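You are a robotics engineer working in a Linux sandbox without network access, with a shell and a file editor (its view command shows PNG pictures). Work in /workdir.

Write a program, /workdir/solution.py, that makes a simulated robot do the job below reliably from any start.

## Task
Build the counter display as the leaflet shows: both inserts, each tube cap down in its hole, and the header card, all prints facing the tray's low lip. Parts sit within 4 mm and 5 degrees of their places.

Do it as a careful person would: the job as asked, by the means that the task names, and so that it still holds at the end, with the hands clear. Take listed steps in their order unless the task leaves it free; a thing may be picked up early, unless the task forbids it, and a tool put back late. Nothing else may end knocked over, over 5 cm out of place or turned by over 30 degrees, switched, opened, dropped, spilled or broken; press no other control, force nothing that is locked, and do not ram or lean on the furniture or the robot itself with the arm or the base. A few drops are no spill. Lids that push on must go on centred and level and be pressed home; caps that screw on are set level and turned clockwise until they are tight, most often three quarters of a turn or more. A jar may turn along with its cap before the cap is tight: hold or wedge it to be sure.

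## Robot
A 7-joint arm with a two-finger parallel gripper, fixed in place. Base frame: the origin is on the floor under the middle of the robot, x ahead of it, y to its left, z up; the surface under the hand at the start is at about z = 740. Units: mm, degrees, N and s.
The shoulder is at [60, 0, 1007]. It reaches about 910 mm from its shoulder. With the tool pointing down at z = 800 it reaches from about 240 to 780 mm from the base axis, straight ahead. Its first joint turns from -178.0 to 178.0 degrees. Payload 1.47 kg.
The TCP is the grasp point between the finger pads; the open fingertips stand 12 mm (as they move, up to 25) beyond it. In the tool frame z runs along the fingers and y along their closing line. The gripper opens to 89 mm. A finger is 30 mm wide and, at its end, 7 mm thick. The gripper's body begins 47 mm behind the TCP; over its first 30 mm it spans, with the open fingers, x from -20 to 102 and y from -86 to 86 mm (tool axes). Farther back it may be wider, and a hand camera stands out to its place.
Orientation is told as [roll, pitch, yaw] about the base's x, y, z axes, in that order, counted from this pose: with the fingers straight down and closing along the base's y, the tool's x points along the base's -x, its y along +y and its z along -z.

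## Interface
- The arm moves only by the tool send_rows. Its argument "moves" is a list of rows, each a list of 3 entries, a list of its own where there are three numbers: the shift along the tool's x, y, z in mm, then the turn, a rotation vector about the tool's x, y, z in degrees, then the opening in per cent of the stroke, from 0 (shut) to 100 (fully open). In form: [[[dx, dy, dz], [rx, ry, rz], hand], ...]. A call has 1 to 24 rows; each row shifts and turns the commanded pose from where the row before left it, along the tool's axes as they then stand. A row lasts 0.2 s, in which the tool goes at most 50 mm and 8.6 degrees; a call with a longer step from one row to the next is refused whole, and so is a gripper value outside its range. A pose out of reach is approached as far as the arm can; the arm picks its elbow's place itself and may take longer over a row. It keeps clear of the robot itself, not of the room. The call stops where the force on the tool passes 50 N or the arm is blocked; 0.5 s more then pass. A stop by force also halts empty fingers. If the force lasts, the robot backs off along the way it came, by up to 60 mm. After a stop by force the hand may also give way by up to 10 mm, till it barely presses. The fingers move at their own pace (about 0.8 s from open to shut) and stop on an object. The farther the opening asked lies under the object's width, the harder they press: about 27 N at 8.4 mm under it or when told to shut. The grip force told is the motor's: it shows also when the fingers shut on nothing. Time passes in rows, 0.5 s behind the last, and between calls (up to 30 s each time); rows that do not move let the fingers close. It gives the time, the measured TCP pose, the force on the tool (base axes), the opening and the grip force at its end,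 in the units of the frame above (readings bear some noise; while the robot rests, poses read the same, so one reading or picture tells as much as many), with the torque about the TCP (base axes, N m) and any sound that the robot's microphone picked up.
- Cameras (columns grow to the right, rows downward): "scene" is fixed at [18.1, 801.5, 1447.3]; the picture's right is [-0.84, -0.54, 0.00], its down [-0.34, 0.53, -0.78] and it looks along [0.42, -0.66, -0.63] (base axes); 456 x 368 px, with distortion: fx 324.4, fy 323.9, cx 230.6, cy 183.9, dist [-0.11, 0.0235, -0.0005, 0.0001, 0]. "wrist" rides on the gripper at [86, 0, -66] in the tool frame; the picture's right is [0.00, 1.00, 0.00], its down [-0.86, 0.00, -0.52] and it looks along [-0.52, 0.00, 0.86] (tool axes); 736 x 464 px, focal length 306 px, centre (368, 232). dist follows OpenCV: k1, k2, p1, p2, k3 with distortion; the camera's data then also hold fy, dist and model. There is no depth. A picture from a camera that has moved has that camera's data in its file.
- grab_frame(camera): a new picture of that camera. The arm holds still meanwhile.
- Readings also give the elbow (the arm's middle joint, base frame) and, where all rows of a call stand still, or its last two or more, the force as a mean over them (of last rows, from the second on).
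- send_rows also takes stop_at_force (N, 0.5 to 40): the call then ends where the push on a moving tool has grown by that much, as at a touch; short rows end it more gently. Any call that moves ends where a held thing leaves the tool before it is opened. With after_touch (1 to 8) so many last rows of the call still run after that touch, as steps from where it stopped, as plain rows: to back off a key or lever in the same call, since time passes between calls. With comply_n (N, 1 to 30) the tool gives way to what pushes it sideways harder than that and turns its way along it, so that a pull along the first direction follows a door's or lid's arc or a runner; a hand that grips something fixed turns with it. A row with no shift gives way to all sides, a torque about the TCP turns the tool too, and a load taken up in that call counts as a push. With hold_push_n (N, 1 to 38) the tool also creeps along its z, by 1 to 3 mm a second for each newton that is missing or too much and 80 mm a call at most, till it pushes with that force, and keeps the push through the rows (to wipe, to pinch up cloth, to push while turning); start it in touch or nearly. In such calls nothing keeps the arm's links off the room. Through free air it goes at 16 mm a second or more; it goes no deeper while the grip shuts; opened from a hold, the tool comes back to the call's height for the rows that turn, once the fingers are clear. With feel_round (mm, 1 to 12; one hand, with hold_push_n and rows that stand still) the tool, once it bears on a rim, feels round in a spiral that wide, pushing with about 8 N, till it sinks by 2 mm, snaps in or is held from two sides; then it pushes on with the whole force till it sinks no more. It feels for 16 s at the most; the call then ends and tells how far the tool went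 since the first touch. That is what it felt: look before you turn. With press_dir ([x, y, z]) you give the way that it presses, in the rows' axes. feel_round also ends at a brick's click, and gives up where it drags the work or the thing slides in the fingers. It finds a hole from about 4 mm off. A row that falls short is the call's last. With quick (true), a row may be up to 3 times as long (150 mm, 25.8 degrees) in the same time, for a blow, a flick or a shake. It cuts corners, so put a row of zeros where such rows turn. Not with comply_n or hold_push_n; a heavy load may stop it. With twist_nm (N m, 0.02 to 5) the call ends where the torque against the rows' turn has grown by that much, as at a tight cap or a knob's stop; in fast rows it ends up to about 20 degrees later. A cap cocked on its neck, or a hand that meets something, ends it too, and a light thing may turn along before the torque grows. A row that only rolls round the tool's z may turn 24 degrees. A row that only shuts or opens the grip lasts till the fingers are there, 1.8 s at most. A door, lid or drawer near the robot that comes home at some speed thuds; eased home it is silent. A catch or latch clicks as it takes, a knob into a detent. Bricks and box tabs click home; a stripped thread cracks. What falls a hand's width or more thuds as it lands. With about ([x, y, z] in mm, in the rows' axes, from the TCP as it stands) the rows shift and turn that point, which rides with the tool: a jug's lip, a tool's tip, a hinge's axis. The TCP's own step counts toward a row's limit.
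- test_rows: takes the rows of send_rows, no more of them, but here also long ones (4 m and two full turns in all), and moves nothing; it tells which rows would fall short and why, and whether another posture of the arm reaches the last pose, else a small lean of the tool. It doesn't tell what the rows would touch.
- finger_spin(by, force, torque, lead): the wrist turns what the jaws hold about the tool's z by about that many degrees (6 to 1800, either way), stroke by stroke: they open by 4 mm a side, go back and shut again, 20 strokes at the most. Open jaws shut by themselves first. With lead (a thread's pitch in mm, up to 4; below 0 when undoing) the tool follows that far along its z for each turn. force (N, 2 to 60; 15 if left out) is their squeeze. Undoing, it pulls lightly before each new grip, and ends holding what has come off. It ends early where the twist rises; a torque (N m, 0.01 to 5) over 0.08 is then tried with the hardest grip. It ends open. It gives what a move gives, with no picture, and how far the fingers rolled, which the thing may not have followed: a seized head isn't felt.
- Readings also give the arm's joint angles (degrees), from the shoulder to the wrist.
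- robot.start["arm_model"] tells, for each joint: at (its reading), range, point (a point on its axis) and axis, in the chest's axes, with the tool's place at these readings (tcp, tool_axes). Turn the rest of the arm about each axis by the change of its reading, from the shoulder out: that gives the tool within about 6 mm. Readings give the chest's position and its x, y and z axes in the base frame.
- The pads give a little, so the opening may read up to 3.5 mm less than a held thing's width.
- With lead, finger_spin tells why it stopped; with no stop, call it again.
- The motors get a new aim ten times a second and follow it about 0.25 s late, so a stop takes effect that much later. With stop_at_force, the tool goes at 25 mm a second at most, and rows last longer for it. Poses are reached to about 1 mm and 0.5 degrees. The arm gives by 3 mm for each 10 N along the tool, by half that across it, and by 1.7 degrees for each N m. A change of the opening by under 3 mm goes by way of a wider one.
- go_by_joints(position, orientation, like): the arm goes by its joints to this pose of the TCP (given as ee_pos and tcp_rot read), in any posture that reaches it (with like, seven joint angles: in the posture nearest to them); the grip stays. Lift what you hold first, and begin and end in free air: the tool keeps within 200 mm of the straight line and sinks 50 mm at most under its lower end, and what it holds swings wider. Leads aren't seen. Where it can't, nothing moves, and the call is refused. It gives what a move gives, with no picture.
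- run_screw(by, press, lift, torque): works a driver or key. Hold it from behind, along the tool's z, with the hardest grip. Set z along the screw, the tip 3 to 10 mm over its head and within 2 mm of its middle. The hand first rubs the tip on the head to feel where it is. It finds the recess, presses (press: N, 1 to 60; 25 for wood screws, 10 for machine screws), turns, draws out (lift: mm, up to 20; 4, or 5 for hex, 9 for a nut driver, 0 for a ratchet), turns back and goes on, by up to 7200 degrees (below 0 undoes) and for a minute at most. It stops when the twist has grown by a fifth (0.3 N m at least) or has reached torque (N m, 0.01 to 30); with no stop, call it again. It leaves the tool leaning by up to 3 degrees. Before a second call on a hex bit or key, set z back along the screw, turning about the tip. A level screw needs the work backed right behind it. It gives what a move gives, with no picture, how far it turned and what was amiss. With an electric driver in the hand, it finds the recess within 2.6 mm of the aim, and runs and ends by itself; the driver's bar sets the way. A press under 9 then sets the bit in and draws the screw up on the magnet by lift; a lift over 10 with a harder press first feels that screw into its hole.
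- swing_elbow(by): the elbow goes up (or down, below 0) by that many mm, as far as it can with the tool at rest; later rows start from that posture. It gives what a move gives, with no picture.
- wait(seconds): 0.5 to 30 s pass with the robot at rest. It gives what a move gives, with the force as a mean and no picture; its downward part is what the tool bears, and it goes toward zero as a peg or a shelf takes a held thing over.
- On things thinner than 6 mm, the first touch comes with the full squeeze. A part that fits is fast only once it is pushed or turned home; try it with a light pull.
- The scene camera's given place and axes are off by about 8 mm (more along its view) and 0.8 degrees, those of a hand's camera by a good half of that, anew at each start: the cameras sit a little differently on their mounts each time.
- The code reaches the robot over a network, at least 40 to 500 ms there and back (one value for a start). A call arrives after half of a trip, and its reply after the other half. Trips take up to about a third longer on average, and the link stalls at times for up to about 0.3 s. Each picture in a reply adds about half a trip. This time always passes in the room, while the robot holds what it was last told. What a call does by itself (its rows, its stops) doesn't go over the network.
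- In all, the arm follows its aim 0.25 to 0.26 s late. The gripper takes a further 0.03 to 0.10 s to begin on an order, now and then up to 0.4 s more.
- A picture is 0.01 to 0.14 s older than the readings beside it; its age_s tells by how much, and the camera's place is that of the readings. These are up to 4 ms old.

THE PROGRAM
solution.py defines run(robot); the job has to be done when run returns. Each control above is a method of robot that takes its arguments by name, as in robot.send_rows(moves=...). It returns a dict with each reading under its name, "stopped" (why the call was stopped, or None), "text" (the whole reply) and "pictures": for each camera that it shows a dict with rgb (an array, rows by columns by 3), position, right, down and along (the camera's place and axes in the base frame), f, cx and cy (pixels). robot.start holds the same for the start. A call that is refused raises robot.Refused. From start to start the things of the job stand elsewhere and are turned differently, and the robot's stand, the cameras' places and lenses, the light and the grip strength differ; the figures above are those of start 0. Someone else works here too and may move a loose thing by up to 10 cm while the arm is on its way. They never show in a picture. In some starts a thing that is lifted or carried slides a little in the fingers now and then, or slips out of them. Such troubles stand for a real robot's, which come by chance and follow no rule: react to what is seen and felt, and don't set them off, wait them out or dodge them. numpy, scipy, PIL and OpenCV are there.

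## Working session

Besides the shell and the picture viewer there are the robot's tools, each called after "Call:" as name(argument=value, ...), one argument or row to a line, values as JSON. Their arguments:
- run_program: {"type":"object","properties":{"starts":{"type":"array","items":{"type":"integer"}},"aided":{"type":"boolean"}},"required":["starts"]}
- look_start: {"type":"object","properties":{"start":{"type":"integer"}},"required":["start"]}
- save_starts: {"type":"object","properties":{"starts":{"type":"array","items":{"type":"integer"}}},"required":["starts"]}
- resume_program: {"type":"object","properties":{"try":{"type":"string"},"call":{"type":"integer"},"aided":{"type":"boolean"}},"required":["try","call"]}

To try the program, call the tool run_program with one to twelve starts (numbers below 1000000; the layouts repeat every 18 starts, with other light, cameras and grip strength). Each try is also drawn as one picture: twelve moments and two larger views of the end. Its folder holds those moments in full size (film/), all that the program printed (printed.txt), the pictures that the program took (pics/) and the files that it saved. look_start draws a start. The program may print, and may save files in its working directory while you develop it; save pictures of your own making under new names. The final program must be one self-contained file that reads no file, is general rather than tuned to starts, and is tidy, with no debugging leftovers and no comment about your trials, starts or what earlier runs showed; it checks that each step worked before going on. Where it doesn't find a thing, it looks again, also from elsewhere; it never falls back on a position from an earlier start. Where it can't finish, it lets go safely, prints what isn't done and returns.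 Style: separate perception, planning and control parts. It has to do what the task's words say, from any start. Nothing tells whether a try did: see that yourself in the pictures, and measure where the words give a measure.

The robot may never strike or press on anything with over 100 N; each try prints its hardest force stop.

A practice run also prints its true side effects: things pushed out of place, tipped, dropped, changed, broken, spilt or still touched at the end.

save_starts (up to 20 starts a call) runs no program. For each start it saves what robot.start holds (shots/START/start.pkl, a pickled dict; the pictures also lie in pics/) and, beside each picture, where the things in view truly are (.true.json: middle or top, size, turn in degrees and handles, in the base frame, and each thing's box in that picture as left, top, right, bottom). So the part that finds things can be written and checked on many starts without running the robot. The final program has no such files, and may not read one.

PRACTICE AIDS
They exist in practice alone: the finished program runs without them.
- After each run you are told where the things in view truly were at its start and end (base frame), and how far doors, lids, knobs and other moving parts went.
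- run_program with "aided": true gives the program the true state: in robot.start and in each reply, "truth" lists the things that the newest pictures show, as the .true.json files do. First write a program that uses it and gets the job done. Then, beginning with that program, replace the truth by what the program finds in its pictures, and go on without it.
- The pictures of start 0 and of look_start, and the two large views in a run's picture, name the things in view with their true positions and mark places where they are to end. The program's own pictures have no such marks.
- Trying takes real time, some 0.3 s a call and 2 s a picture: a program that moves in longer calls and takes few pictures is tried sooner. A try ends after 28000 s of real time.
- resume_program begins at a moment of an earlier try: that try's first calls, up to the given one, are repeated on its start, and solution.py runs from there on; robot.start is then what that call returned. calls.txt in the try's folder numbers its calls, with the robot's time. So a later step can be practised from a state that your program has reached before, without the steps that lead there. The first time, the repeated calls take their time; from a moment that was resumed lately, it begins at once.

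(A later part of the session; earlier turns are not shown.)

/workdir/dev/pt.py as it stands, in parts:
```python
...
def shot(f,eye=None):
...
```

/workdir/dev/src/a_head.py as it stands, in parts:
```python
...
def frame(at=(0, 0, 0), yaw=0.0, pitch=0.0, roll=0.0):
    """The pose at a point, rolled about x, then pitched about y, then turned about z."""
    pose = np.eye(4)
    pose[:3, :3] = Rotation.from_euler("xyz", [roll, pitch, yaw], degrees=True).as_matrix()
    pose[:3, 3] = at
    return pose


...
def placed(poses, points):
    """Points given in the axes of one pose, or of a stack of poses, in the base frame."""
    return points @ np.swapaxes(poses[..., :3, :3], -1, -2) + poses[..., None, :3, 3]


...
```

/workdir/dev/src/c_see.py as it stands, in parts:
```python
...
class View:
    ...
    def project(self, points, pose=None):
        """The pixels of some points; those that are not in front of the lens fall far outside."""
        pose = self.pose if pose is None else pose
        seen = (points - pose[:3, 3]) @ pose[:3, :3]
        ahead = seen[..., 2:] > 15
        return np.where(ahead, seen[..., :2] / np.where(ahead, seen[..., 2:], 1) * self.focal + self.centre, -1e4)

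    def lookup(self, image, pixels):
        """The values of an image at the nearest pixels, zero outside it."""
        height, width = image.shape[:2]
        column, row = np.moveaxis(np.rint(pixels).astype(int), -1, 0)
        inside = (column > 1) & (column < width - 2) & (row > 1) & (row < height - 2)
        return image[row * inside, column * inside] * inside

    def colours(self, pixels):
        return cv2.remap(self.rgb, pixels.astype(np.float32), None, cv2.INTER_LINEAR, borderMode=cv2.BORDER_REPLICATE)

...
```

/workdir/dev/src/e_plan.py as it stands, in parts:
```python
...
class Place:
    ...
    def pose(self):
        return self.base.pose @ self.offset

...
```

```bash
cd /workdir && cat dev/debug.py dev/lg.sh dev/show.py dev/pt.py
```

```text
# ---- development logging (not part of the final program)
import pickle, time, traceback
np.set_printoptions(precision=1, suppress=True, linewidth=200)
NAMES={'display tray':'tray','tall display insert':'tall insert','low display insert':'low insert','header card':'card','body cream travel tube':'cream tube','foot balm travel tube':'pink tube','hand cream travel tube':'green tube','display leaflet':'leaflet','slotted block':'block'}
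class Spy:
    def __init__(s,r): s.r=r; s.start=r.start; s.Refused=r.Refused; s.n=0; s.t=0; s.truth=[]; s.job=None; s.k=0; s.seen={}
    def __getattr__(s,name):
        def call(**kw):
            s.n+=1
            try: r=getattr(s.r,name)(**kw)
            except s.r.Refused as e: log('   REFUSED',name,str(e)[:80]); raise
            s.t=r.get('time_s',s.t)
            if r.get('stopped'): log('   stop:',r['stopped'][:(34 if 'as was asked' in r['stopped'] else 200)],r['ee_pos'],r['wrist_force'],r['torque'],'w',r['width'])
            if 'thud' in r['text'] or 'sound' in r['text'] or 'heard' in r['text']: log('   SOUND',[l for l in r['text'].split('\n') if 'thud' in l or 'sound' in l or 'heard' in l])
            if name=='grab_frame':
                t=r.get('truth') or []; s.truth=[dict(x,kind=NAMES.get(x['name'],x['name'])) for x in (t['things'] if isinstance(t,dict) else t)]
                J=s.job; p=dict(r['pictures']['wrist']); p['png']=cv2.imencode('.png',p.pop('rgb'))[1]
                pickle.dump({'pic':p,'truth':s.truth,'tool':J.arm.pose,'width':J.arm.width,'mount':J.eye.mount,'given':J.eye.given,'table':J.eye.table,'grey':J.eye.grey,'things':[(x.kind,x.pose,x.rest) for x in J.things],'hold':J.move.grasp.hold if J.move else None,'sideways':bool(J.move and J.move.grasp.sideways),'call':s.n},open('p%03d.pkl'%s.k,'wb')); s.k+=1
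            return r
        return call
SPY=None
def log(*a): print('%4d %5.0f'%(SPY.n,SPY.t),*a,flush=True)
def off(th):
    m=th.middle; c=[t for t in SPY.truth if t['kind']==th.kind]
    if not c: return '-'
    t=min(c,key=lambda t:np.linalg.norm(t['centre']-m)); dy=wrapped(heading(th.pose)-t['yaw'])
    if 'insert' in th.kind: dy=(dy+90)%180-90
    return 'err %s tilt %s'%(np.r_[m-t['centre'],dy],t.get('tilt'))
def wrap(cls,name,before=None,after=None):
    f=getattr(cls,name,None)
    if f is None: return
    def g(self,*a,**k):
        c=before(self,*a,**k) if before else None
        r=f(self,*a,**k)
        if after: after(self,r,c,*a,**k)
        return r
    setattr(cls,name,g)
LAST={}
wrap(Eye,'best_fit',after=lambda s,r,c,*a,**k:LAST.update(share=r[1]))
wrap(Eye,'calibrate',after=lambda s,r,c,*a,**k:log('calibrated',np.round(twist_between(np.eye(4),s.mount),2).tolist(),'%.2f'%r,'table %.1f'%s.table))
def dump(s,p):
    k=s.places.index(p) if False else [i for i,q in enumerate(s.places) if q is p][0]
    log('=== FILL',k,p.kind,p.offset[:3,3])
    st={k_:v for k_,v in SPY.start.items() if k_ in('chest position','arm_model')}
    pickle.dump(dict(k=k,start=st,given=s.eye.given,mount=s.eye.mount,table=s.eye.table,grey=s.eye.grey,ground=s.planner.ground,things=[(x.kind,x.pose,x.rest) for x in s.things],
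        places=[(q.kind,s.things.index(q.base),q.offset,q.depth,s.things.index(q.part) if q.part else None) for q in s.places],aim=s.arm.aim,opening=s.arm.opening,reading={a:b for a,b in s.arm.reading.items() if a not in('pictures','truth')}),open('state%d.pk'%k,'wb'))
wrap(Job,'fill',before=dump)
wrap(Job,'find',before=lambda s,t,*a:log('FIND',t.kind,t.middle),after=lambda s,r,c,t,*a:log('  found',r,t.rest,t.middle,off(t)))
wrap(Job,'take',before=lambda s,m:log('take',m.thing.kind,m.thing.rest,m.thing.middle,'->',m.target.rest,m.target.middle,'cost %d/%d/%d'%(m.grasp.cost,m.pick.cost,m.put.cost)),after=lambda s,r,c,m:log('  took w',s.arm.width))
wrap(Job,'refit',before=lambda s,v,t,*a,**k:t.pose,after=lambda s,r,c,v,t,*a,**k:(not a or not r or t.kind=='tray') and log('  refit p%03d'%(SPY.k-1),t.kind,r,'%.2f'%LAST['share'],'moved',np.r_[(t.pose-c)[:2,3],wrapped(heading(t.pose)-heading(c))],off(t)))
wrap(Job,'measure_hold',before=lambda s,*a,**k:s.move.grasp.hold,after=lambda s,r,c,*a,**k:s.move and log('  hold p%03d'%(SPY.k-1),r,'%.2f'%LAST['share'],twist_between(c,s.move.grasp.hold),off(s.move.thing),'w',s.arm.width))
for _n in ('enter_well','enter_hole','enter_slot'): wrap(Job,_n,after=lambda s,r,c,p,pose,*a,**k:log('  enter',r,'at',twist_between(pose,s.arm.pose)[:3]*[1,1,-1],s.arm.reading['wrist_force'],s.arm.reading['torque']))
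wrap(Job,'dips',after=lambda s,r,c,entry,point,within:log('  dips',r,(s.arm.pose@inverse(entry)@np.r_[point,1])[:3]-point,'n',SPY.n-c,s.arm.reading['wrist_force'],s.arm.reading['torque']),before=lambda s,*a:SPY.n)
wrap(Job,'look',before=lambda s:set(s.missed),after=lambda s,r,c:s.missed-c and log('  MISSED p%03d'%(SPY.k-1),[(t.kind,t.middle.round()) for t in s.missed-c]))
wrap(Arm,'_send',after=lambda s,r,c,poses,**k:(not r and not s.reading['stopped']) and log('  SHORT',len(poses),[np.round(apart(s.pose,p)[0]) for p in poses][-30:],s.joints,s.reading['text'][:300]))
_init=Trouble.__init__
def _tinit(s,*a): log('  TROUBLE',*a); _init(s,*a)
Trouble.__init__=_tinit
_jinit=Job.__init__
def _ji(s,r): _jinit(s,r); r.job=s
Job.__init__=_ji
_run=run
RESUME=None
def resumed(r):
    d=pickle.load(open(RESUME,'rb')); r.start={**d['reading'],**d['start'],'pictures':{'wrist':dict(position=[0,0,0],right=[1,0,0],down=[0,1,0],along=[0,0,1])}}
    J=Job(r); J.eye.given,J.eye.mount,J.eye.table,J.eye.grey=d['given'],d['mount'],d['table'],d['grey']; J.planner.ground=d['ground']
    J.things[:]=[Thing(t[0],t[1],'upright' if t[0]=='tray' else t[2]) for t in d['things']]; J.arm.aim,J.arm.opening=d['aim'],d['opening']
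    J.places=[Place(a,J.things[b],c,e,None if f is None else J.things[f]) for a,b,c,e,f in d['places']]
    for p in J.places[d['k']:RESUME_END]: J.fill(p)
    if RESUME_END>10 and hasattr(J,'inspect'): J.inspect()
    J.rise()
def run(robot):
    global SPY
    SPY=Spy(robot); t0=time.time()
    import sys, io, contextlib
    with open('log.txt','w') as f:
        with contextlib.redirect_stdout(f):
            try: (resumed if RESUME else _run)(SPY)
            except Exception: traceback.print_exc(file=f); err=traceback.format_exc().strip().split('\n')[-1]
            else: err=''
    print('calls',SPY.n,'pics',SPY.k,'sim %.0f real %.0f cpu %.0f'%(SPY.t,time.time()-t0,time.process_time()),err)
#!/bin/sh
# usage: lg.sh RUN [grep-pattern]
for d in /workdir/runs/$1*; do echo "## $d"; cut -c1-${W:-190} $d/log.txt | grep -v '^  File\|^    [a-z~]' | grep -E "${2:-.}"; done
exec(open('/workdir/dev/pt.py').read())
# usage: show.py run scale cols w h  pNNN:kind ...
run=glob.glob('/workdir/runs/%s*'%sys.argv[1])[0]; sc=float(sys.argv[2]); cols=int(sys.argv[3]); w,h=int(sys.argv[4]),int(sys.argv[5]); ims=[]
for a in sys.argv[6:]:
    k,kind=(a.split(':')+[''])[:2]; v=shot(run+'/p%03d.pkl'%int(k))
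    c=[t for t in v.things if t.kind.startswith(kind)] if kind!='held' else [v.held]
    th=min(c,key=lambda t:np.linalg.norm(t.middle-v.d['tool'][:3,3]))
    im=draw(v,[th] if kind else [],sc,3); u=v.project(th.middle) if kind else v.centre
    x0=int(np.clip(u[0]-w/2,0,736-w)*sc); y0=int(np.clip(u[1]-h/2,0,464-h)*sc)
    im=im[y0:y0+int(h*sc),x0:x0+int(w*sc)].copy(); cv2.putText(im,a,(4,16),0,0.55,(0,255,255),1); ims.append(im)
while len(ims)%cols: ims.append(ims[0]*0)
cv2.imwrite('/workdir/view/a.png',np.vstack([np.hstack(ims[i:i+cols]) for i in range(0,len(ims),cols)]))
import pickle,glob,sys,time
for f in ('a_head','b_parts','c_see','d_stock','e_plan'): exec(open(f'/workdir/dev/src/{f}.py').read())
_Eye=Eye
NOM=np.array([[0,-np.cos(np.radians(31)),-np.sin(np.radians(31)),86],[1,0,0,0],[0,-np.sin(np.radians(31)),np.cos(np.radians(31)),-66],[0,0,0,1.]])
def Eye():
    return _Eye(dict(position=NOM[:3,3],right=NOM[:3,0],down=NOM[:3,1],along=NOM[:3,2]),np.eye(4))
def toolof(d): r=d['rot']; return frame(d['ee'],r[2],r[1],r[0])@np.diag([-1.,1,-1,1])
np.set_printoptions(precision=2,suppress=True,linewidth=170)
NAMES={'display tray':'tray','tall display insert':'tall insert','low display insert':'low insert','header card':'card','body cream travel tube':'cream tube','foot balm travel tube':'pink tube','hand cream travel tube':'green tube','display leaflet':'leaflet','slotted block':'block'}
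def load(files,eye):
    views=[];T={}
    for f in files:
        d=pickle.load(open(f,'rb')); views.append(View(d['pic'],toolof(d),eye)); views[-1].d=d
        for t in d['truth'] or []: T[(t['name'],tuple(t['centre']))]=t
    return views,[dict(t,kind=NAMES.get(t['name'],t['name'])) for t in T.values()]
def err(th,T):
    m=th.middle
    if th.kind=='leaflet': m=placed(th.pose,np.array([[0,96.5,132.]]))[0]
    c=[t for t in T if t['kind']==th.kind]
    if not c: return np.r_[m[:2],0]
    t=min(c,key=lambda t:np.linalg.norm(t['centre']-m)); dy=wrapped(heading(th.pose)-t['yaw'])
    if 'insert' in th.kind: dy=(dy+90)%180-90
    return np.r_[(m-t['centre'])[:2],dy]
def draw(view,things,scale=1,reach=None):
    im=cv2.resize(np.clip(view.rgb,0,255).astype(np.uint8)[:,:,::-1],None,fx=scale,fy=scale,interpolation=cv2.INTER_CUBIC)
    m=cv2.resize((~view.open).astype(np.uint8),None,fx=scale,fy=scale,interpolation=cv2.INTER_NEAREST)>0
    im[m]=im[m]//2+np.uint8([60,0,0])
    for th in things:
        for line in [silhouette(view,th)]+[rim_line(view,th,r) for r in th.shape.rims]:
            for u in view.project(placed(th.pose,line[0])): cv2.circle(im,tuple(((u+.5)*scale).astype(int)),0 if scale<2 else 1,(0,0,255),-1)
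        if reach:
            for e in edges_of(view,th,reach,[o for o in things if o is not th]):
                for u in e.pixels: cv2.circle(im,tuple(((u+.5)*scale).astype(int)),0 if scale<2 else 1,(0,255,0),-1)
    return im
RUNS=sorted(glob.glob('/workdir/runs/009_*')+glob.glob('/workdir/runs/010_*'))
def topdown(W,title='',sc=0.55,extra=()):
    im=np.full((int(800*sc),int(1200*sc),3),235,np.uint8)
    f=lambda P:np.c_[(700-P[:,1])*sc,(950-P[:,0])*sc].astype(np.int32)
    col={'tray':(30,50,90),'card':(0,0,0),'block':(160,160,160),'leaflet':(255,200,200),'tin':(200,80,0),'tall insert':(60,140,190),'low insert':(110,190,230),'cream tube':(120,200,200),'pink tube':(160,110,240),'green tube':(80,160,60)}
    for t in sorted(W,key=lambda t:(t.kind!='leaflet',t.kind!='tray')):
        cv2.fillConvexPoly(im,cv2.convexHull(f(placed(t.pose,t.shape.corners))),col[t.kind])
        if t.is_tube: cv2.circle(im,tuple(f(placed(t.pose,np.array([[0,0,8.]])))[0]),3,(0,0,0),-1)
        if t.kind=='tray': cv2.polylines(im,[f(placed(t.pose,np.array([[-99,60,0],[99,60,0.]])))],0,(0,0,255),2)
    for r in (320,690): cv2.circle(im,tuple(f(np.array([[60,0.]]))[0]),int(r*sc),(200,200,200),1)
    for P in extra:
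        for u in f(P): cv2.circle(im,tuple(u),1,(0,0,255),-1)
    cv2.putText(im,title,(4,16),0,0.55,(0,0,0),1); return im
def shot(f,eye=None):
    d=pickle.load(open(f,'rb')); p=d['pic']; p['rgb']=cv2.imdecode(p['png'],1)
    if eye is None:
        eye=Eye(); eye.mount,eye.table,eye.grey=d['mount'],d['table'],d['grey']; eye.given=d.get('given',NOM)
    v=View(p,d['tool'],eye); v.d=d; v.things=[Thing(*t) for t in d['things']]
    for t in v.things:
        if t.rest=='held': t.pose=d['tool']@d['hold']
    v.truth=d['truth']; v.held=next((t for t in v.things if t.rest=='held'),None)
    v.get=lambda k:[t for t in v.things if t.kind==k][0]
    return v
```

```bash
cd /workdir && ls view | head -80; cat dev/leaf2.py | head -40; dev/lg.sh 019 | tail -30; dev/lg.sh 018 | head -40
```

```text
a.png
b.png
m.png
scene0.png
scene1.png
scene2.png
wrist0.png
wrist1.png
wrist2.png
exec(open('/workdir/dev/pt.py').read())
ims=[]
for run in RUNS:
    eye=Eye(); m,W=pickle.load(open(run+'/stock.pk','rb')); eye.mount=m
    views,T=load(sorted(glob.glob(run+'/s?.pkl')),eye)
    L=[Thing(*w) for w in W if w[0]=='leaflet'][0]
    u,v=np.meshgrid(np.linspace(-210,210,380),np.linspace(150,0,140))
    P=placed(L.pose@frame(roll=-27),np.stack([u,0*u,v],-1).reshape(-1,3)).reshape(*u.shape,3)
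    best=max(views,key=lambda w:w.lookup(w.open,w.project(P)).mean()-np.linalg.norm(w.pose[:3,3]-P.mean((0,1)))/3000)
    im=best.colours(best.project(P)).clip(0,255).astype(np.uint8)[:,:,::-1].copy()
    cv2.putText(im,run[-7:],(2,12),0,0.45,(0,0,255),1); ims.append(im)
ims+= [ims[0]*0]*2
cv2.imwrite('view/a.png',np.vstack([np.hstack(ims[i:i+4]) for i in range(0,20,4)]))
ee_pos: [564.7, 215.5, 937.6]
tcp_rot: [0.8, 1.3, -91.3]
wrist_force: [0.5, 0.6, 0.3]
mean force: [0.06, -0.05, 0.05]
torque: [-0.03, 0.03, 0.03]
width: 29.9
grip_force: 0.0
joint angles: [20.8, 15.5, 2.2, 102.6, 0.4, 60.6, -65.9]
elbow: [177.8, 48.4, 1274.1]
joints allow a turn about 
   5   954   refit p000 card True 0.53 moved [-0.5 -1.1  0.4] err [-0.2 -1.   0.3  0.3] tilt 2
  12   960   hold p001 True 0.70 [ 8.   0.5 -1.4  0.1 -1.9 -0.1] err [-2.5 -4.  -1.9  0.3] tilt 2 w 2.8
  12   960   took w 2.8
  19   976   hold p002 True 0.99 [-7.7 -0.2 -0.7 -0.1  1.9 -0. ] err [-0.8  0.2 -2.  -0.1] tilt 2 w 2.8
  19   976   refit p002 tray True 0.81 moved [0.6 1.1 0.3] err [ 0.4 -0.5  0.4  0.1] tilt 0
  19   976   refit p002 tall insert False 0.35 moved [0. 0. 0.] err [-1.1  0.2  0.4 -0. ] tilt 0
  19   976   refit p002 low insert False 0.59 moved [0. 0. 0.] err [-2.  -1.7 -7.6 -0.1] tilt 18
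  31   988   dips True [ 0.  -0.2 -4.3] n 12 [-0.6, -0.6, 0.2] [-0.04, 0.02, 0.02]
  33   990    stop: stopped in row 3: the force on the [468.1, 110.1, 983.3] [-0.7, 0.4, 0.9] [-0.05, 0.01, -0.05] w 2.8
  33   990   enter False at [10.9  0.3 34.1] [-0.7, 0.4, 0.9] [-0.05, 0.01, -0.05]
  37   993   hold p003 True 0.99 [-0.3  0.   0.  -0.   0.1  0.1] err [-0.1 -0.2 -2.1 -0. ] tilt 2 w 2.8
  37   993   refit p003 tray True 0.84 moved [ 0.4 -0.4  0.1] err [ 0.8 -0.8  0.4  0.1] tilt 0
  37   993   refit p003 tall insert False 0.47 moved [0. 0. 0.] err [-0.7 -0.2  0.4  0. ] tilt 0
  37   993   refit p003 low insert False 0.46 moved [0. 0. 0.] err [-1.6 -2.1 -7.6 -0. ] tilt 18
  53  1010   dips True [ 0.3 -0.6 -4.6] n 16 [-1.2, -0.2, 0.0] [-0.04, 0.03, -0.02]
  57  1016    stop: stopped in row 10: the force on th [469.0, 120.8, 946.1] [-0.6, -0.1, 0.3] [-0.05, 0.0, 0.01] w 2.8
  57  1016   enter True at [-0.2 -0.4 -3. ] [-0.6, -0.1, 0.3] [-0.05, 0.0, 0.01]
  61  1020   refit p004 tray True 0.70 moved [-1.5  0.4  0.4] err [-0.7 -0.5  0.4  0.5] tilt 0
  61  1020   refit p004 tall insert False 0.43 moved [0. 0. 0.] err [-2.2 -0.   0.4  0.4] tilt 0
  61  1020   refit p004 low insert False 0.40 moved [0. 0. 0.] err [-3.1 -1.5 -7.6  0.4] tilt 18
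## /workdir/runs/018_start0
  22    27 calibrated [-2.6, -3.05, -10.39, -0.17, -0.3, 0.47] 0.70 table 740.0
  27    50    stop: stopped in row 7: the force on the [511.9, -71.6, 764.2] [0.1, 1.1, 0.6] [-0.01, 0.01, 0.01] w 39.9
  45    76 calibrated [-2.27, -2.18, -11.5, -0.06, -0.29, 0.5] 0.82 table 740.4
  45    76 === FILL 0 tall insert [ 0.  25.3  4. ]
  45    76 take tall insert upright [531.8 417.6 767.4] -> built [501.5 145.  771.4] cost 0/0/15
  50    84   refit p011 tall insert True 0.95 moved [-0.1  0.2  0.1] err [-0.3 -0.2  0.4 -0.1] tilt 0
  57    92   hold p012 True 0.91 [-0.4 -0.3 -0.3 -0.1  0.3 -0.1] err [-0.7  0.7 -0.2 -0.2] tilt 0 w 54.9
  57    92   took w 54.9
  61    96   hold p013 True 0.79 [ 0.2  0.1  0.2  0.1 -0.  -0. ] err [-0.4 -0.2  0.1 -0. ] tilt 0 w 54.9
  61    96   refit p013 tray True 0.98 moved [-0.3  0.1 -0. ] err [ 0.4 -0.4  0.4 -0.2] tilt 0
  70   107    stop: stopped in row 4: the force on the [501.8, 145.2, 807.0] [-0.1, -0.6, 0.1] [0.04, 0.01, -0.03] w 54.9
  70   107   enter True at [-0.1 -0.4 -0.2] [-0.1, -0.6, 0.1] [0.04, 0.01, -0.03]
  74   110   refit p014 tall insert True 0.96 moved [ 0.5 -0.2  0.3] err [-0.3 -0.1  0.4  0.1] tilt 0
  74   110 === FILL 1 low insert [  0.  -31.2   4. ]
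  74   110 take low insert upright [424.8 372.6 756.4] -> built [557.6 143.9 760.4] cost 0/0/9
  79   116   refit p015 low insert True 0.93 moved [-0.4  0.4 -0. ] err [-0.7 -0.   0.4  0.2] tilt 0
  86   123   hold p016 True 0.92 [-0.6 -0.2 -0.6  0.   0.3 -0. ] err [-0.8  0.5 -0.4  0.1] tilt 0 w 54.9
  86   123   took w 54.9
  90   129   hold p017 True 0.86 [ 0.1  0.1 -0.1  0.3 -0.   0.1] err [ 0.3  0.5  0.3 -0.2] tilt 0 w 54.9
  90   129   refit p017 tray False 0.00 moved [0. 0. 0.] err [-0.6 -0.4  0.4 -0.2] tilt 0
  90   129   TROUBLE the tray is not where it was
  92   133 FIND tray [526.4 144.6 759.4]
 133   193   found False built [526.4 144.6 759.4] err [-0.6 -0.4  0.4 -0.2] tilt 0
 137   200   hold p028 True 0.85 [-0.3 -0.   0.1 -0.   0.1 -0. ] err [-0.2 -0.2 -0.4 -0.3] tilt 0 w 54.9
 137   200   refit p028 tray False 0.00 moved [0. 0. 0.] err [-0.6 -0.4  0.4 -0.2] tilt 0
 137   200   TROUBLE the tray is not where it was
 139   204 FIND tray [526.4 144.6 759.4]
 180   263   found False built [526.4 144.6 759.4] err [-0.6 -0.4  0.4 -0.2] tilt 0
 184   270   hold p039 True 0.81 [-0.2  0.1 -0.   0.2 -0.1  0. ] err [-0.1  0.1 -0.6 -0.1] tilt 0 w 54.9
 184   270   refit p039 tray False 0.00 moved [0. 0. 0.] err [-0.6 -0.4  0.4 -0.2] tilt 0
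 184   270   TROUBLE the tray is not where it was
 186   274 FIND tray [526.4 144.6 759.4]
 227   334   found False built [526.4 144.6 759.4] err [-0.6 -0.4  0.4 -0.2] tilt 0
 231   341   hold p050 True 0.84 [-0.6  0.   0.  -0.1  0.3 -0. ] err [-0.1  0.1  0.1 -0.1] tilt 1 w 54.9
 231   341   refit p050 tray False 0.00 moved [0. 0. 0.] err [-0.6 -0.4  0.4 -0.2] tilt 0
 231   341   TROUBLE the tray is not where it was
 233   345 FIND tray [526.4 144.6 759.4]
 274   405   found True upright [526.6 144.9 759.4] err [-0.4 -0.1  0.4 -0.2] tilt 0
 278   413   hold p061 True 0.82 [-0.2 -0.   0.2 -0.1  0.  -0. ] err [ 0.5  0.1  0.1 -0. ] tilt 0 w 54.9
```

```bash
cd /workdir && cat > dev/leaf3.py <<'EOF'
exec(open('/workdir/dev/pt.py').read())
best=None
for f in sorted(glob.glob('runs/018*/p0*.pkl'))[:70]:
    v=shot(f)
    Ls=[t for t in v.things if t.kind=='leaflet']
    if not Ls: continue
    L=Ls[0]
    u,w=np.meshgrid(np.linspace(-210,210,1260),np.linspace(297,0,891))
    P=placed(L.pose@frame(roll=-27),np.stack([u,0*u,w],-1).reshape(-1,3)).reshape(*u.shape,3)
    s=v.lookup(v.open,v.project(P[::10,::10])).mean()-np.linalg.norm(v.pose[:3,3]-P.mean((0,1)))/1500
    if best is None or s>best[0]: best=(s,f,v.colours(v.project(P)))
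print(best[:2]); cv2.imwrite('view/a.png',best[2].clip(0,255).astype(np.uint8)[:,:,::-1])
EOF
python3 dev/leaf3.py; cat dev/leaf.py | head -20
```

```text
(np.float64(0.525919324879831), 'runs/018_start0/p023.pkl')
import cv2,numpy as np,pickle,json
def proj(p,P):
    P=np.asarray(P,float)-p['position']; x=P@p['right'];y=P@p['down'];z=P@p['along'];x=x/z;y=y/z
    if 'dist' in p:
        k1,k2,p1,p2,k3=p['dist'];r=x*x+y*y;s=1+k1*r+k2*r*r+k3*r**3
        x,y=x*s+2*p1*x*y+p2*(r+2*x*x),y*s+p1*(r+2*y*y)+2*p2*x*y
    return np.stack([p['cx']+p['f']*x,p['cy']+p.get('fy',p['f'])*y],-1)
ims=[]
for i in range(18):
    d=pickle.load(open(f'shots/{i}/start.pkl','rb'))
    T=json.load(open(f'shots/{i}/pics/000_scene.true.json'))['things']
    p=d['pictures']['wrist']
    tu=np.array([t['centre'] for t in T if 'tube' in t['name']])
    x0=tu[:,0].min()+370; y0=tu[:,1].mean()+170
    u,v=np.meshgrid(np.linspace(330,-330,420),np.linspace(330,-80,260))
    out=[]
    for c in ('wrist','scene'):
        p=d['pictures'][c]
        P=np.stack([x0+v*np.cos(np.radians(55)),y0+u,740+v*np.sin(np.radians(55))],-1)
        m=proj(p,P).astype(np.float32)
```

View /workdir/view/a.png

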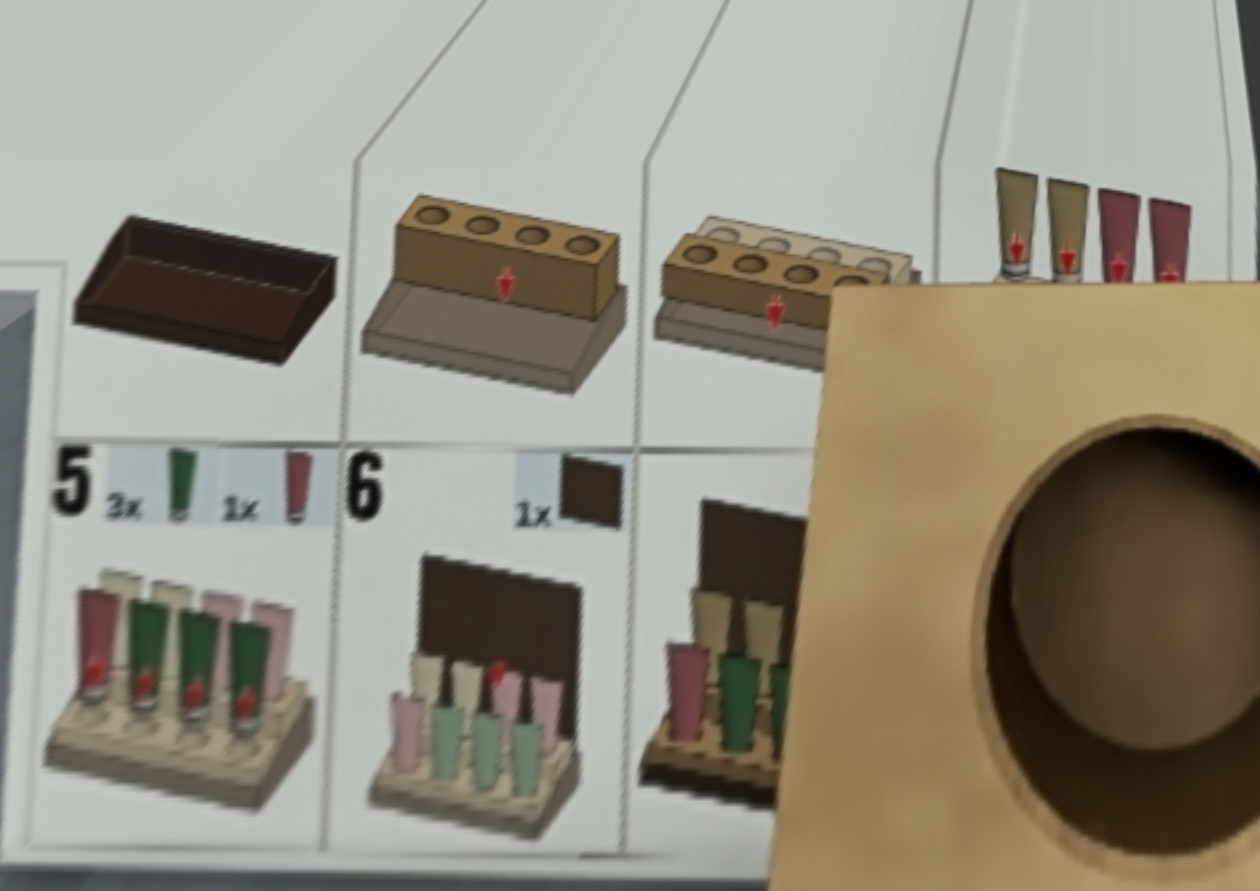

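```bash
cd /workdir && dev/lg.sh 018 'enter|dips|hold|refit' | tail -75 | cut -c1-150; cat dev/t7.py | head -60
```

```text
 364   536   hold p071 True 0.80 [0.6 0.1 0.  0.1 0.7 0. ] err [-0.  -0.1 -0.5 -0.4] tilt 0 w 6.0
 364   536   refit p071 tall insert True 0.99 moved [0.  0.1 0. ] err [ 0.4  0.4  0.4 -0.2] tilt 0
 371   545   enter True at [ 0.2  1.  -0.4] [-0.3, -0.6, 1.3] [0.02, 0.02, 0.02]
 375   548   refit p072 tall insert True 0.98 moved [ 0.2 -0.4 -0. ] err [ 0.6  0.   0.4 -0.3] tilt 0
 380   557   refit p073 pink tube True 0.91 moved [ 1.1 -0.1 -0. ] err [ 0.5 -0.4  0.4  0.1] tilt 98
 390   572   hold p074 True 0.93 [ 0.1 -0.  -2.  -0.4  0.2  0.1] err [ 0.4 -0.2 -0.7  0.4] tilt 1 w 30.3
 400   589   refit p075 pink tube True 0.80 moved [ 0.7 -0.1  0.8] err [ 0.3 -0.5  0.4  0.8] tilt 0
 409   603   hold p076 True 0.80 [-1.2  0.8  0.   0.5  1.1 -0. ] err [-0.3  0.8  0.6 -0.1] tilt 1 w 6.0
 409   603   refit p076 tall insert True 0.96 moved [-0.4  0.3 -0. ] err [ 0.3  0.3  0.4 -0.3] tilt 0
 416   612   enter True at [-0.5  0.6  0.1] [-0.3, 0.0, -0.1] [-0.01, -0.02, -0.06]
 420   615   refit p077 tall insert True 0.97 moved [ 0.1 -0.   0.1] err [ 0.3  0.3  0.4 -0.2] tilt 0
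 425   623   refit p078 pink tube True 0.79 moved [ 0.9 -0.2 -0.1] err [ 0.9 -0.   0.4  0.2] tilt 98
 435   639   hold p079 True 0.84 [ 0.1  0.1 -1.8 -0.5  0.1  0.2] err [-0.2  0.  -0.6  0.2] tilt 0 w 31.8
 446   661   refit p080 pink tube True 0.74 moved [ 0.7 -1.5  3.2] err [ 0.3 -0.9  0.4  3.2] tilt 0
 455   673   hold p081 True 0.80 [ 0.6 -0.6  0.  -0.4  0.9 -0. ] err [ 0.1  0.3  0.1 -0. ] tilt 0 w 6.0
 455   673   refit p081 tall insert True 1.00 moved [ 0.2  0.  -0. ] err [ 0.5  0.3  0.4 -0.2] tilt 0
 462   682   enter True at [-0.4  0.4 -0.1] [-0.5, 0.2, 0.2] [-0.03, 0.01, -0.03]
 466   685   refit p082 tall insert True 1.00 moved [-0.1 -0.1 -0.1] err [ 0.4  0.2  0.4 -0.3] tilt 0
 471   694   refit p083 pink tube True 0.90 moved [ 1.3  0.6 -0.1] err [ 1.2 -0.2  0.4 -0.4] tilt 98
 480   709   hold p084 True 0.88 [-0.  -0.5 -2.1 -0.5  0.3  0.2] err [ 0.  -0.9 -0.2  0.3] tilt 0 w 30.5
 490   725   refit p085 pink tube True 0.79 moved [ 0.9  0.2 -1.1] err [ 0.5 -0.2  0.4 -0.1] tilt 0
 499   740   hold p086 True 0.83 [-1.8  0.3  0.   0.2  1.1  0. ] err [ 0.5  0.3  0.4 -0.3] tilt 0 w 6.1
 499   740   refit p086 low insert True 0.98 moved [ 0.6  0.5 -0.1] err [ 0.5  0.6  0.4 -0.3] tilt 0
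 506   749   enter True at [-0.2  0.6  0. ] [-0.4, -0.6, 0.8] [-0.04, -0.03, -0.03]
 510   752   refit p087 low insert True 0.96 moved [-0.2 -0.2  0.1] err [ 0.2  0.4  0.4 -0.3] tilt 0
 515   762   refit p088 green tube True 0.80 moved [ 0.  -0.3  0. ] err [-0.   0.3  0.4 -0.3] tilt 98
 525   778   hold p089 True 0.97 [ 0.2 -0.2 -0.3 -0.5  0.1 -0. ] err [ 0.3 -0.4 -0.2  0.1] tilt 1 w 30.6
 536   796   refit p090 green tube True 0.67 moved [-1.6  0.7  3.8] err [-1.   0.3  0.4  3.8] tilt 0
 545   810   hold p091 True 0.90 [-0.1 -0.1  0.  -0.1  1.1  0. ] err [-0.   0.5  0.4 -0.4] tilt 0 w 6.2
 545   810   refit p091 low insert True 0.99 moved [0.1 0.  0. ] err [ 0.3  0.4  0.4 -0.2] tilt 0
 552   819   enter True at [-0.3  0.1  0.3] [0.7, 0.1, 0.6] [0.0, -0.08, 0.02]
 556   822   refit p092 low insert True 0.96 moved [-0.   0.1 -0.1] err [ 0.3  0.5  0.4 -0.3] tilt 0
 561   831   refit p093 green tube True 0.85 moved [ 0.8 -0.4  0.2] err [ 0.4 -0.2  0.4 -0.3] tilt 98
 571   848   hold p094 True 0.97 [-0.3 -0.4 -1.4 -0.4  0.6  0.2] err [-0.1  0.5 -1.2  0.1] tilt 1 w 30.3
 581   865   refit p095 green tube True 0.78 moved [ 1.  -1.   1.4] err [-1.4 -2.4  0.4  1.4] tilt 0
 590   878   hold p096 True 0.87 [2.7 0.5 0.  0.3 1.  0. ] err [ 0.3 -0.1 -0.7 -0.4] tilt 0 w 6.1
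 590   878   refit p096 low insert True 1.00 moved [-0.  -0.1  0.1] err [ 0.3  0.4  0.4 -0.2] tilt 0
 597   887   enter True at [ 0.1  0.8 -0.4] [-0.3, 0.2, 0.8] [-0.02, 0.01, 0.0]
 601   890   refit p097 low insert True 0.97 moved [0.5 0.1 0. ] err [ 0.7  0.5  0.4 -0.2] tilt 0
 606   899   refit p098 green tube True 0.83 moved [ 1.1  0.1 -0.2] err [ 0.4 -0.3  0.4 -0.1] tilt 98
 615   914   hold p099 True 0.93 [ 0.8  0.2 -2.  -0.5 -0.5  0.2] err [ 0.5 -0.7 -0.4  0.1] tilt 1 w 30.4
 625   930   refit p100 green tube True 0.85 moved [0.7 1.4 1. ] err [ 0.2 -0.   0.4  1. ] tilt 0
 635   947   hold p101 True 0.87 [-0.9 -0.4  0.  -0.3  1.   0. ] err [-0.   1.   0.6 -0.4] tilt 0 w 6.1
 635   947   refit p101 low insert True 1.00 moved [-0.3  0.1 -0. ] err [ 0.5  0.6  0.4 -0.3] tilt 0
 642   956   enter True at [0.6 1.  0.6] [0.2, -1.1, -0.2] [-0.06, 0.01, 0.0]
 646   959   refit p102 low insert True 0.97 moved [-0.1  0.4 -0.1] err [ 0.4 -0.   0.4 -0.3] tilt 0
 658   975   hold p104 True 0.97 [0. 0. 0. 0. 0. 0.] err [ 1.   1.5  1.  -0.2] tilt 2 w 2.6
 663   987   hold p105 True 0.97 [0. 0. 0. 0. 0. 0.] err [-0.5 -1.5  0.9 -0.2] tilt 0 w 2.6
 663   987   refit p105 tray False 0.00 moved [0. 0. 0.] err [ 0.8 -0.6  0.4 -0.2] tilt 0
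 709  1060   hold p116 True 0.00 [0. 0. 0. 0. 0. 0.] err [-0.3 -1.7  1.  -0.2] tilt 0 w 2.6
 709  1060   refit p116 tray False 0.00 moved [0. 0. 0.] err [-3.2 27.4  0.4  5.8] tilt 0
 755  1132   hold p127 True 0.00 [0. 0. 0. 0. 0. 0.] err [ 0.3 -2.2  1.1 -0.2] tilt 0 w 2.8
 755  1132   refit p127 tray False 0.00 moved [0. 0. 0.] err [-14.2  82.4   0.4   5.8] tilt 0
 764  1146   hold p129 True 0.00 [0. 0. 0. 0. 0. 0.] err [ 0.6  5.8  0.1 -0.1] tilt 2 w 2.8
 764  1146   refit p129 tray False 0.41 moved [0. 0. 0.] err [  -1.7    0.7    0.4 -179.9] tilt 0
 773  1160   hold p131 True 0.41 [0. 0. 0. 0. 0. 0.] err [-0.2 -5.5  0.4 -0.4] tilt 2 w 2.8
 773  1160   refit p131 tray False 0.11 moved [0. 0. 0.] err [-2.6 17.1  0.4  3.5] tilt 0
 819  1231   hold p142 True 0.11 [0. 0. 0. 0. 0. 0.] err [-0.2 -5.9  0.4 -0.5] tilt 2 w 2.9
 819  1231   refit p142 tray False 0.00 moved [0. 0. 0.] err [ 36.4 239.1   0.4  16.5] tilt 0
 865  1303   hold p153 True 0.00 [0. 0. 0. 0. 0. 0.] err [ 0.  -5.8  0.4  0.3] tilt 2 w 3.0
 865  1303   refit p153 tray False 0.00 moved [0. 0. 0.] err [124.4 197.1   0.4 -29.5] tilt 0
 911  1375   hold p164 True 0.00 [0. 0. 0. 0. 0. 0.] err [-0.9 -6.5 -0.4 -0.4] tilt 2 w 3.0
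 911  1375   refit p164 tray False 0.00 moved [0. 0. 0.] err [146.4 199.1   0.4 -37.5] tilt 0
 957  1447   hold p175 True 0.00 [0. 0. 0. 0. 0. 0.] err [-0.8 -6.3 -0.3 -0.4] tilt 2 w 3.0
 957  1447   refit p175 tray False 0.00 moved [0. 0. 0.] err [152.4 200.1   0.4 -40.5] tilt 0
1003  1519   hold p186 True 0.00 [0. 0. 0. 0. 0. 0.] err [-0.5 -6.6 -0.6 -0.4] tilt 2 w 3.0
1003  1519   refit p186 tray False 0.00 moved [0. 0. 0.] err [154.4 200.1   0.4 -41.5] tilt 0
1049  1591   hold p197 True 0.00 [0. 0. 0. 0. 0. 0.] err [-0.7 -7.  -0.4 -0.5] tilt 3 w 3.0
1049  1591   refit p197 tray False 0.00 moved [0. 0. 0.] err [154.4 200.1   0.4 -41.5] tilt 0
1095  1663   hold p208 True 0.00 [0. 0. 0. 0. 0. 0.] err [-0.3 -8.7 -0.3 -0.5] tilt 3 w 3.0
1095  1663   refit p208 tray False 0.00 moved [0. 0. 0.] err [154.4 200.1   0.4 -41.5] tilt 0
1141  1736   hold p219 True 0.00 [0. 0. 0. 0. 0. 0.] err [-0.1 -8.1 -0.5  0.4] tilt 3 w 3.0
1141  1736   refit p219 tray False 0.00 moved [0. 0. 0.] err [154.4 200.1   0.4 -41.5] tilt 0
1187  1808   hold p230 True 0.00 [0. 0. 0. 0. 0. 0.] err [-0.3 -8.7 -0.1 -0.4] tilt 3 w 3.0
1187  1808   refit p230 tray False 0.00 moved [0. 0. 0.] err [154.4 200.1   0.4 -41.5] tilt 0
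exec(open('/workdir/dev/pt.py').read())
run=glob.glob('/workdir/runs/%s*'%sys.argv[1])[0]; ims=[]
for k in sys.argv[2:]:
    v=shot(run+'/p%03d.pkl'%int(k)); raw=v.d['pic']['rgb'][:,:,::-1]
    im=cv2.resize(raw[60:200,345:405],None,fx=6,fy=6,interpolation=cv2.INTER_CUBIC); ims.append(im)
cv2.imwrite('/workdir/view/a.png',np.hstack(ims))
```

```bash
cd /workdir && python3 dev/show.py 018 1.6 4 240 300 67:cream 72:cream 77:pink 82:pink 87:pink 92:green 97:green 102:green
```

```text
(no output)
```

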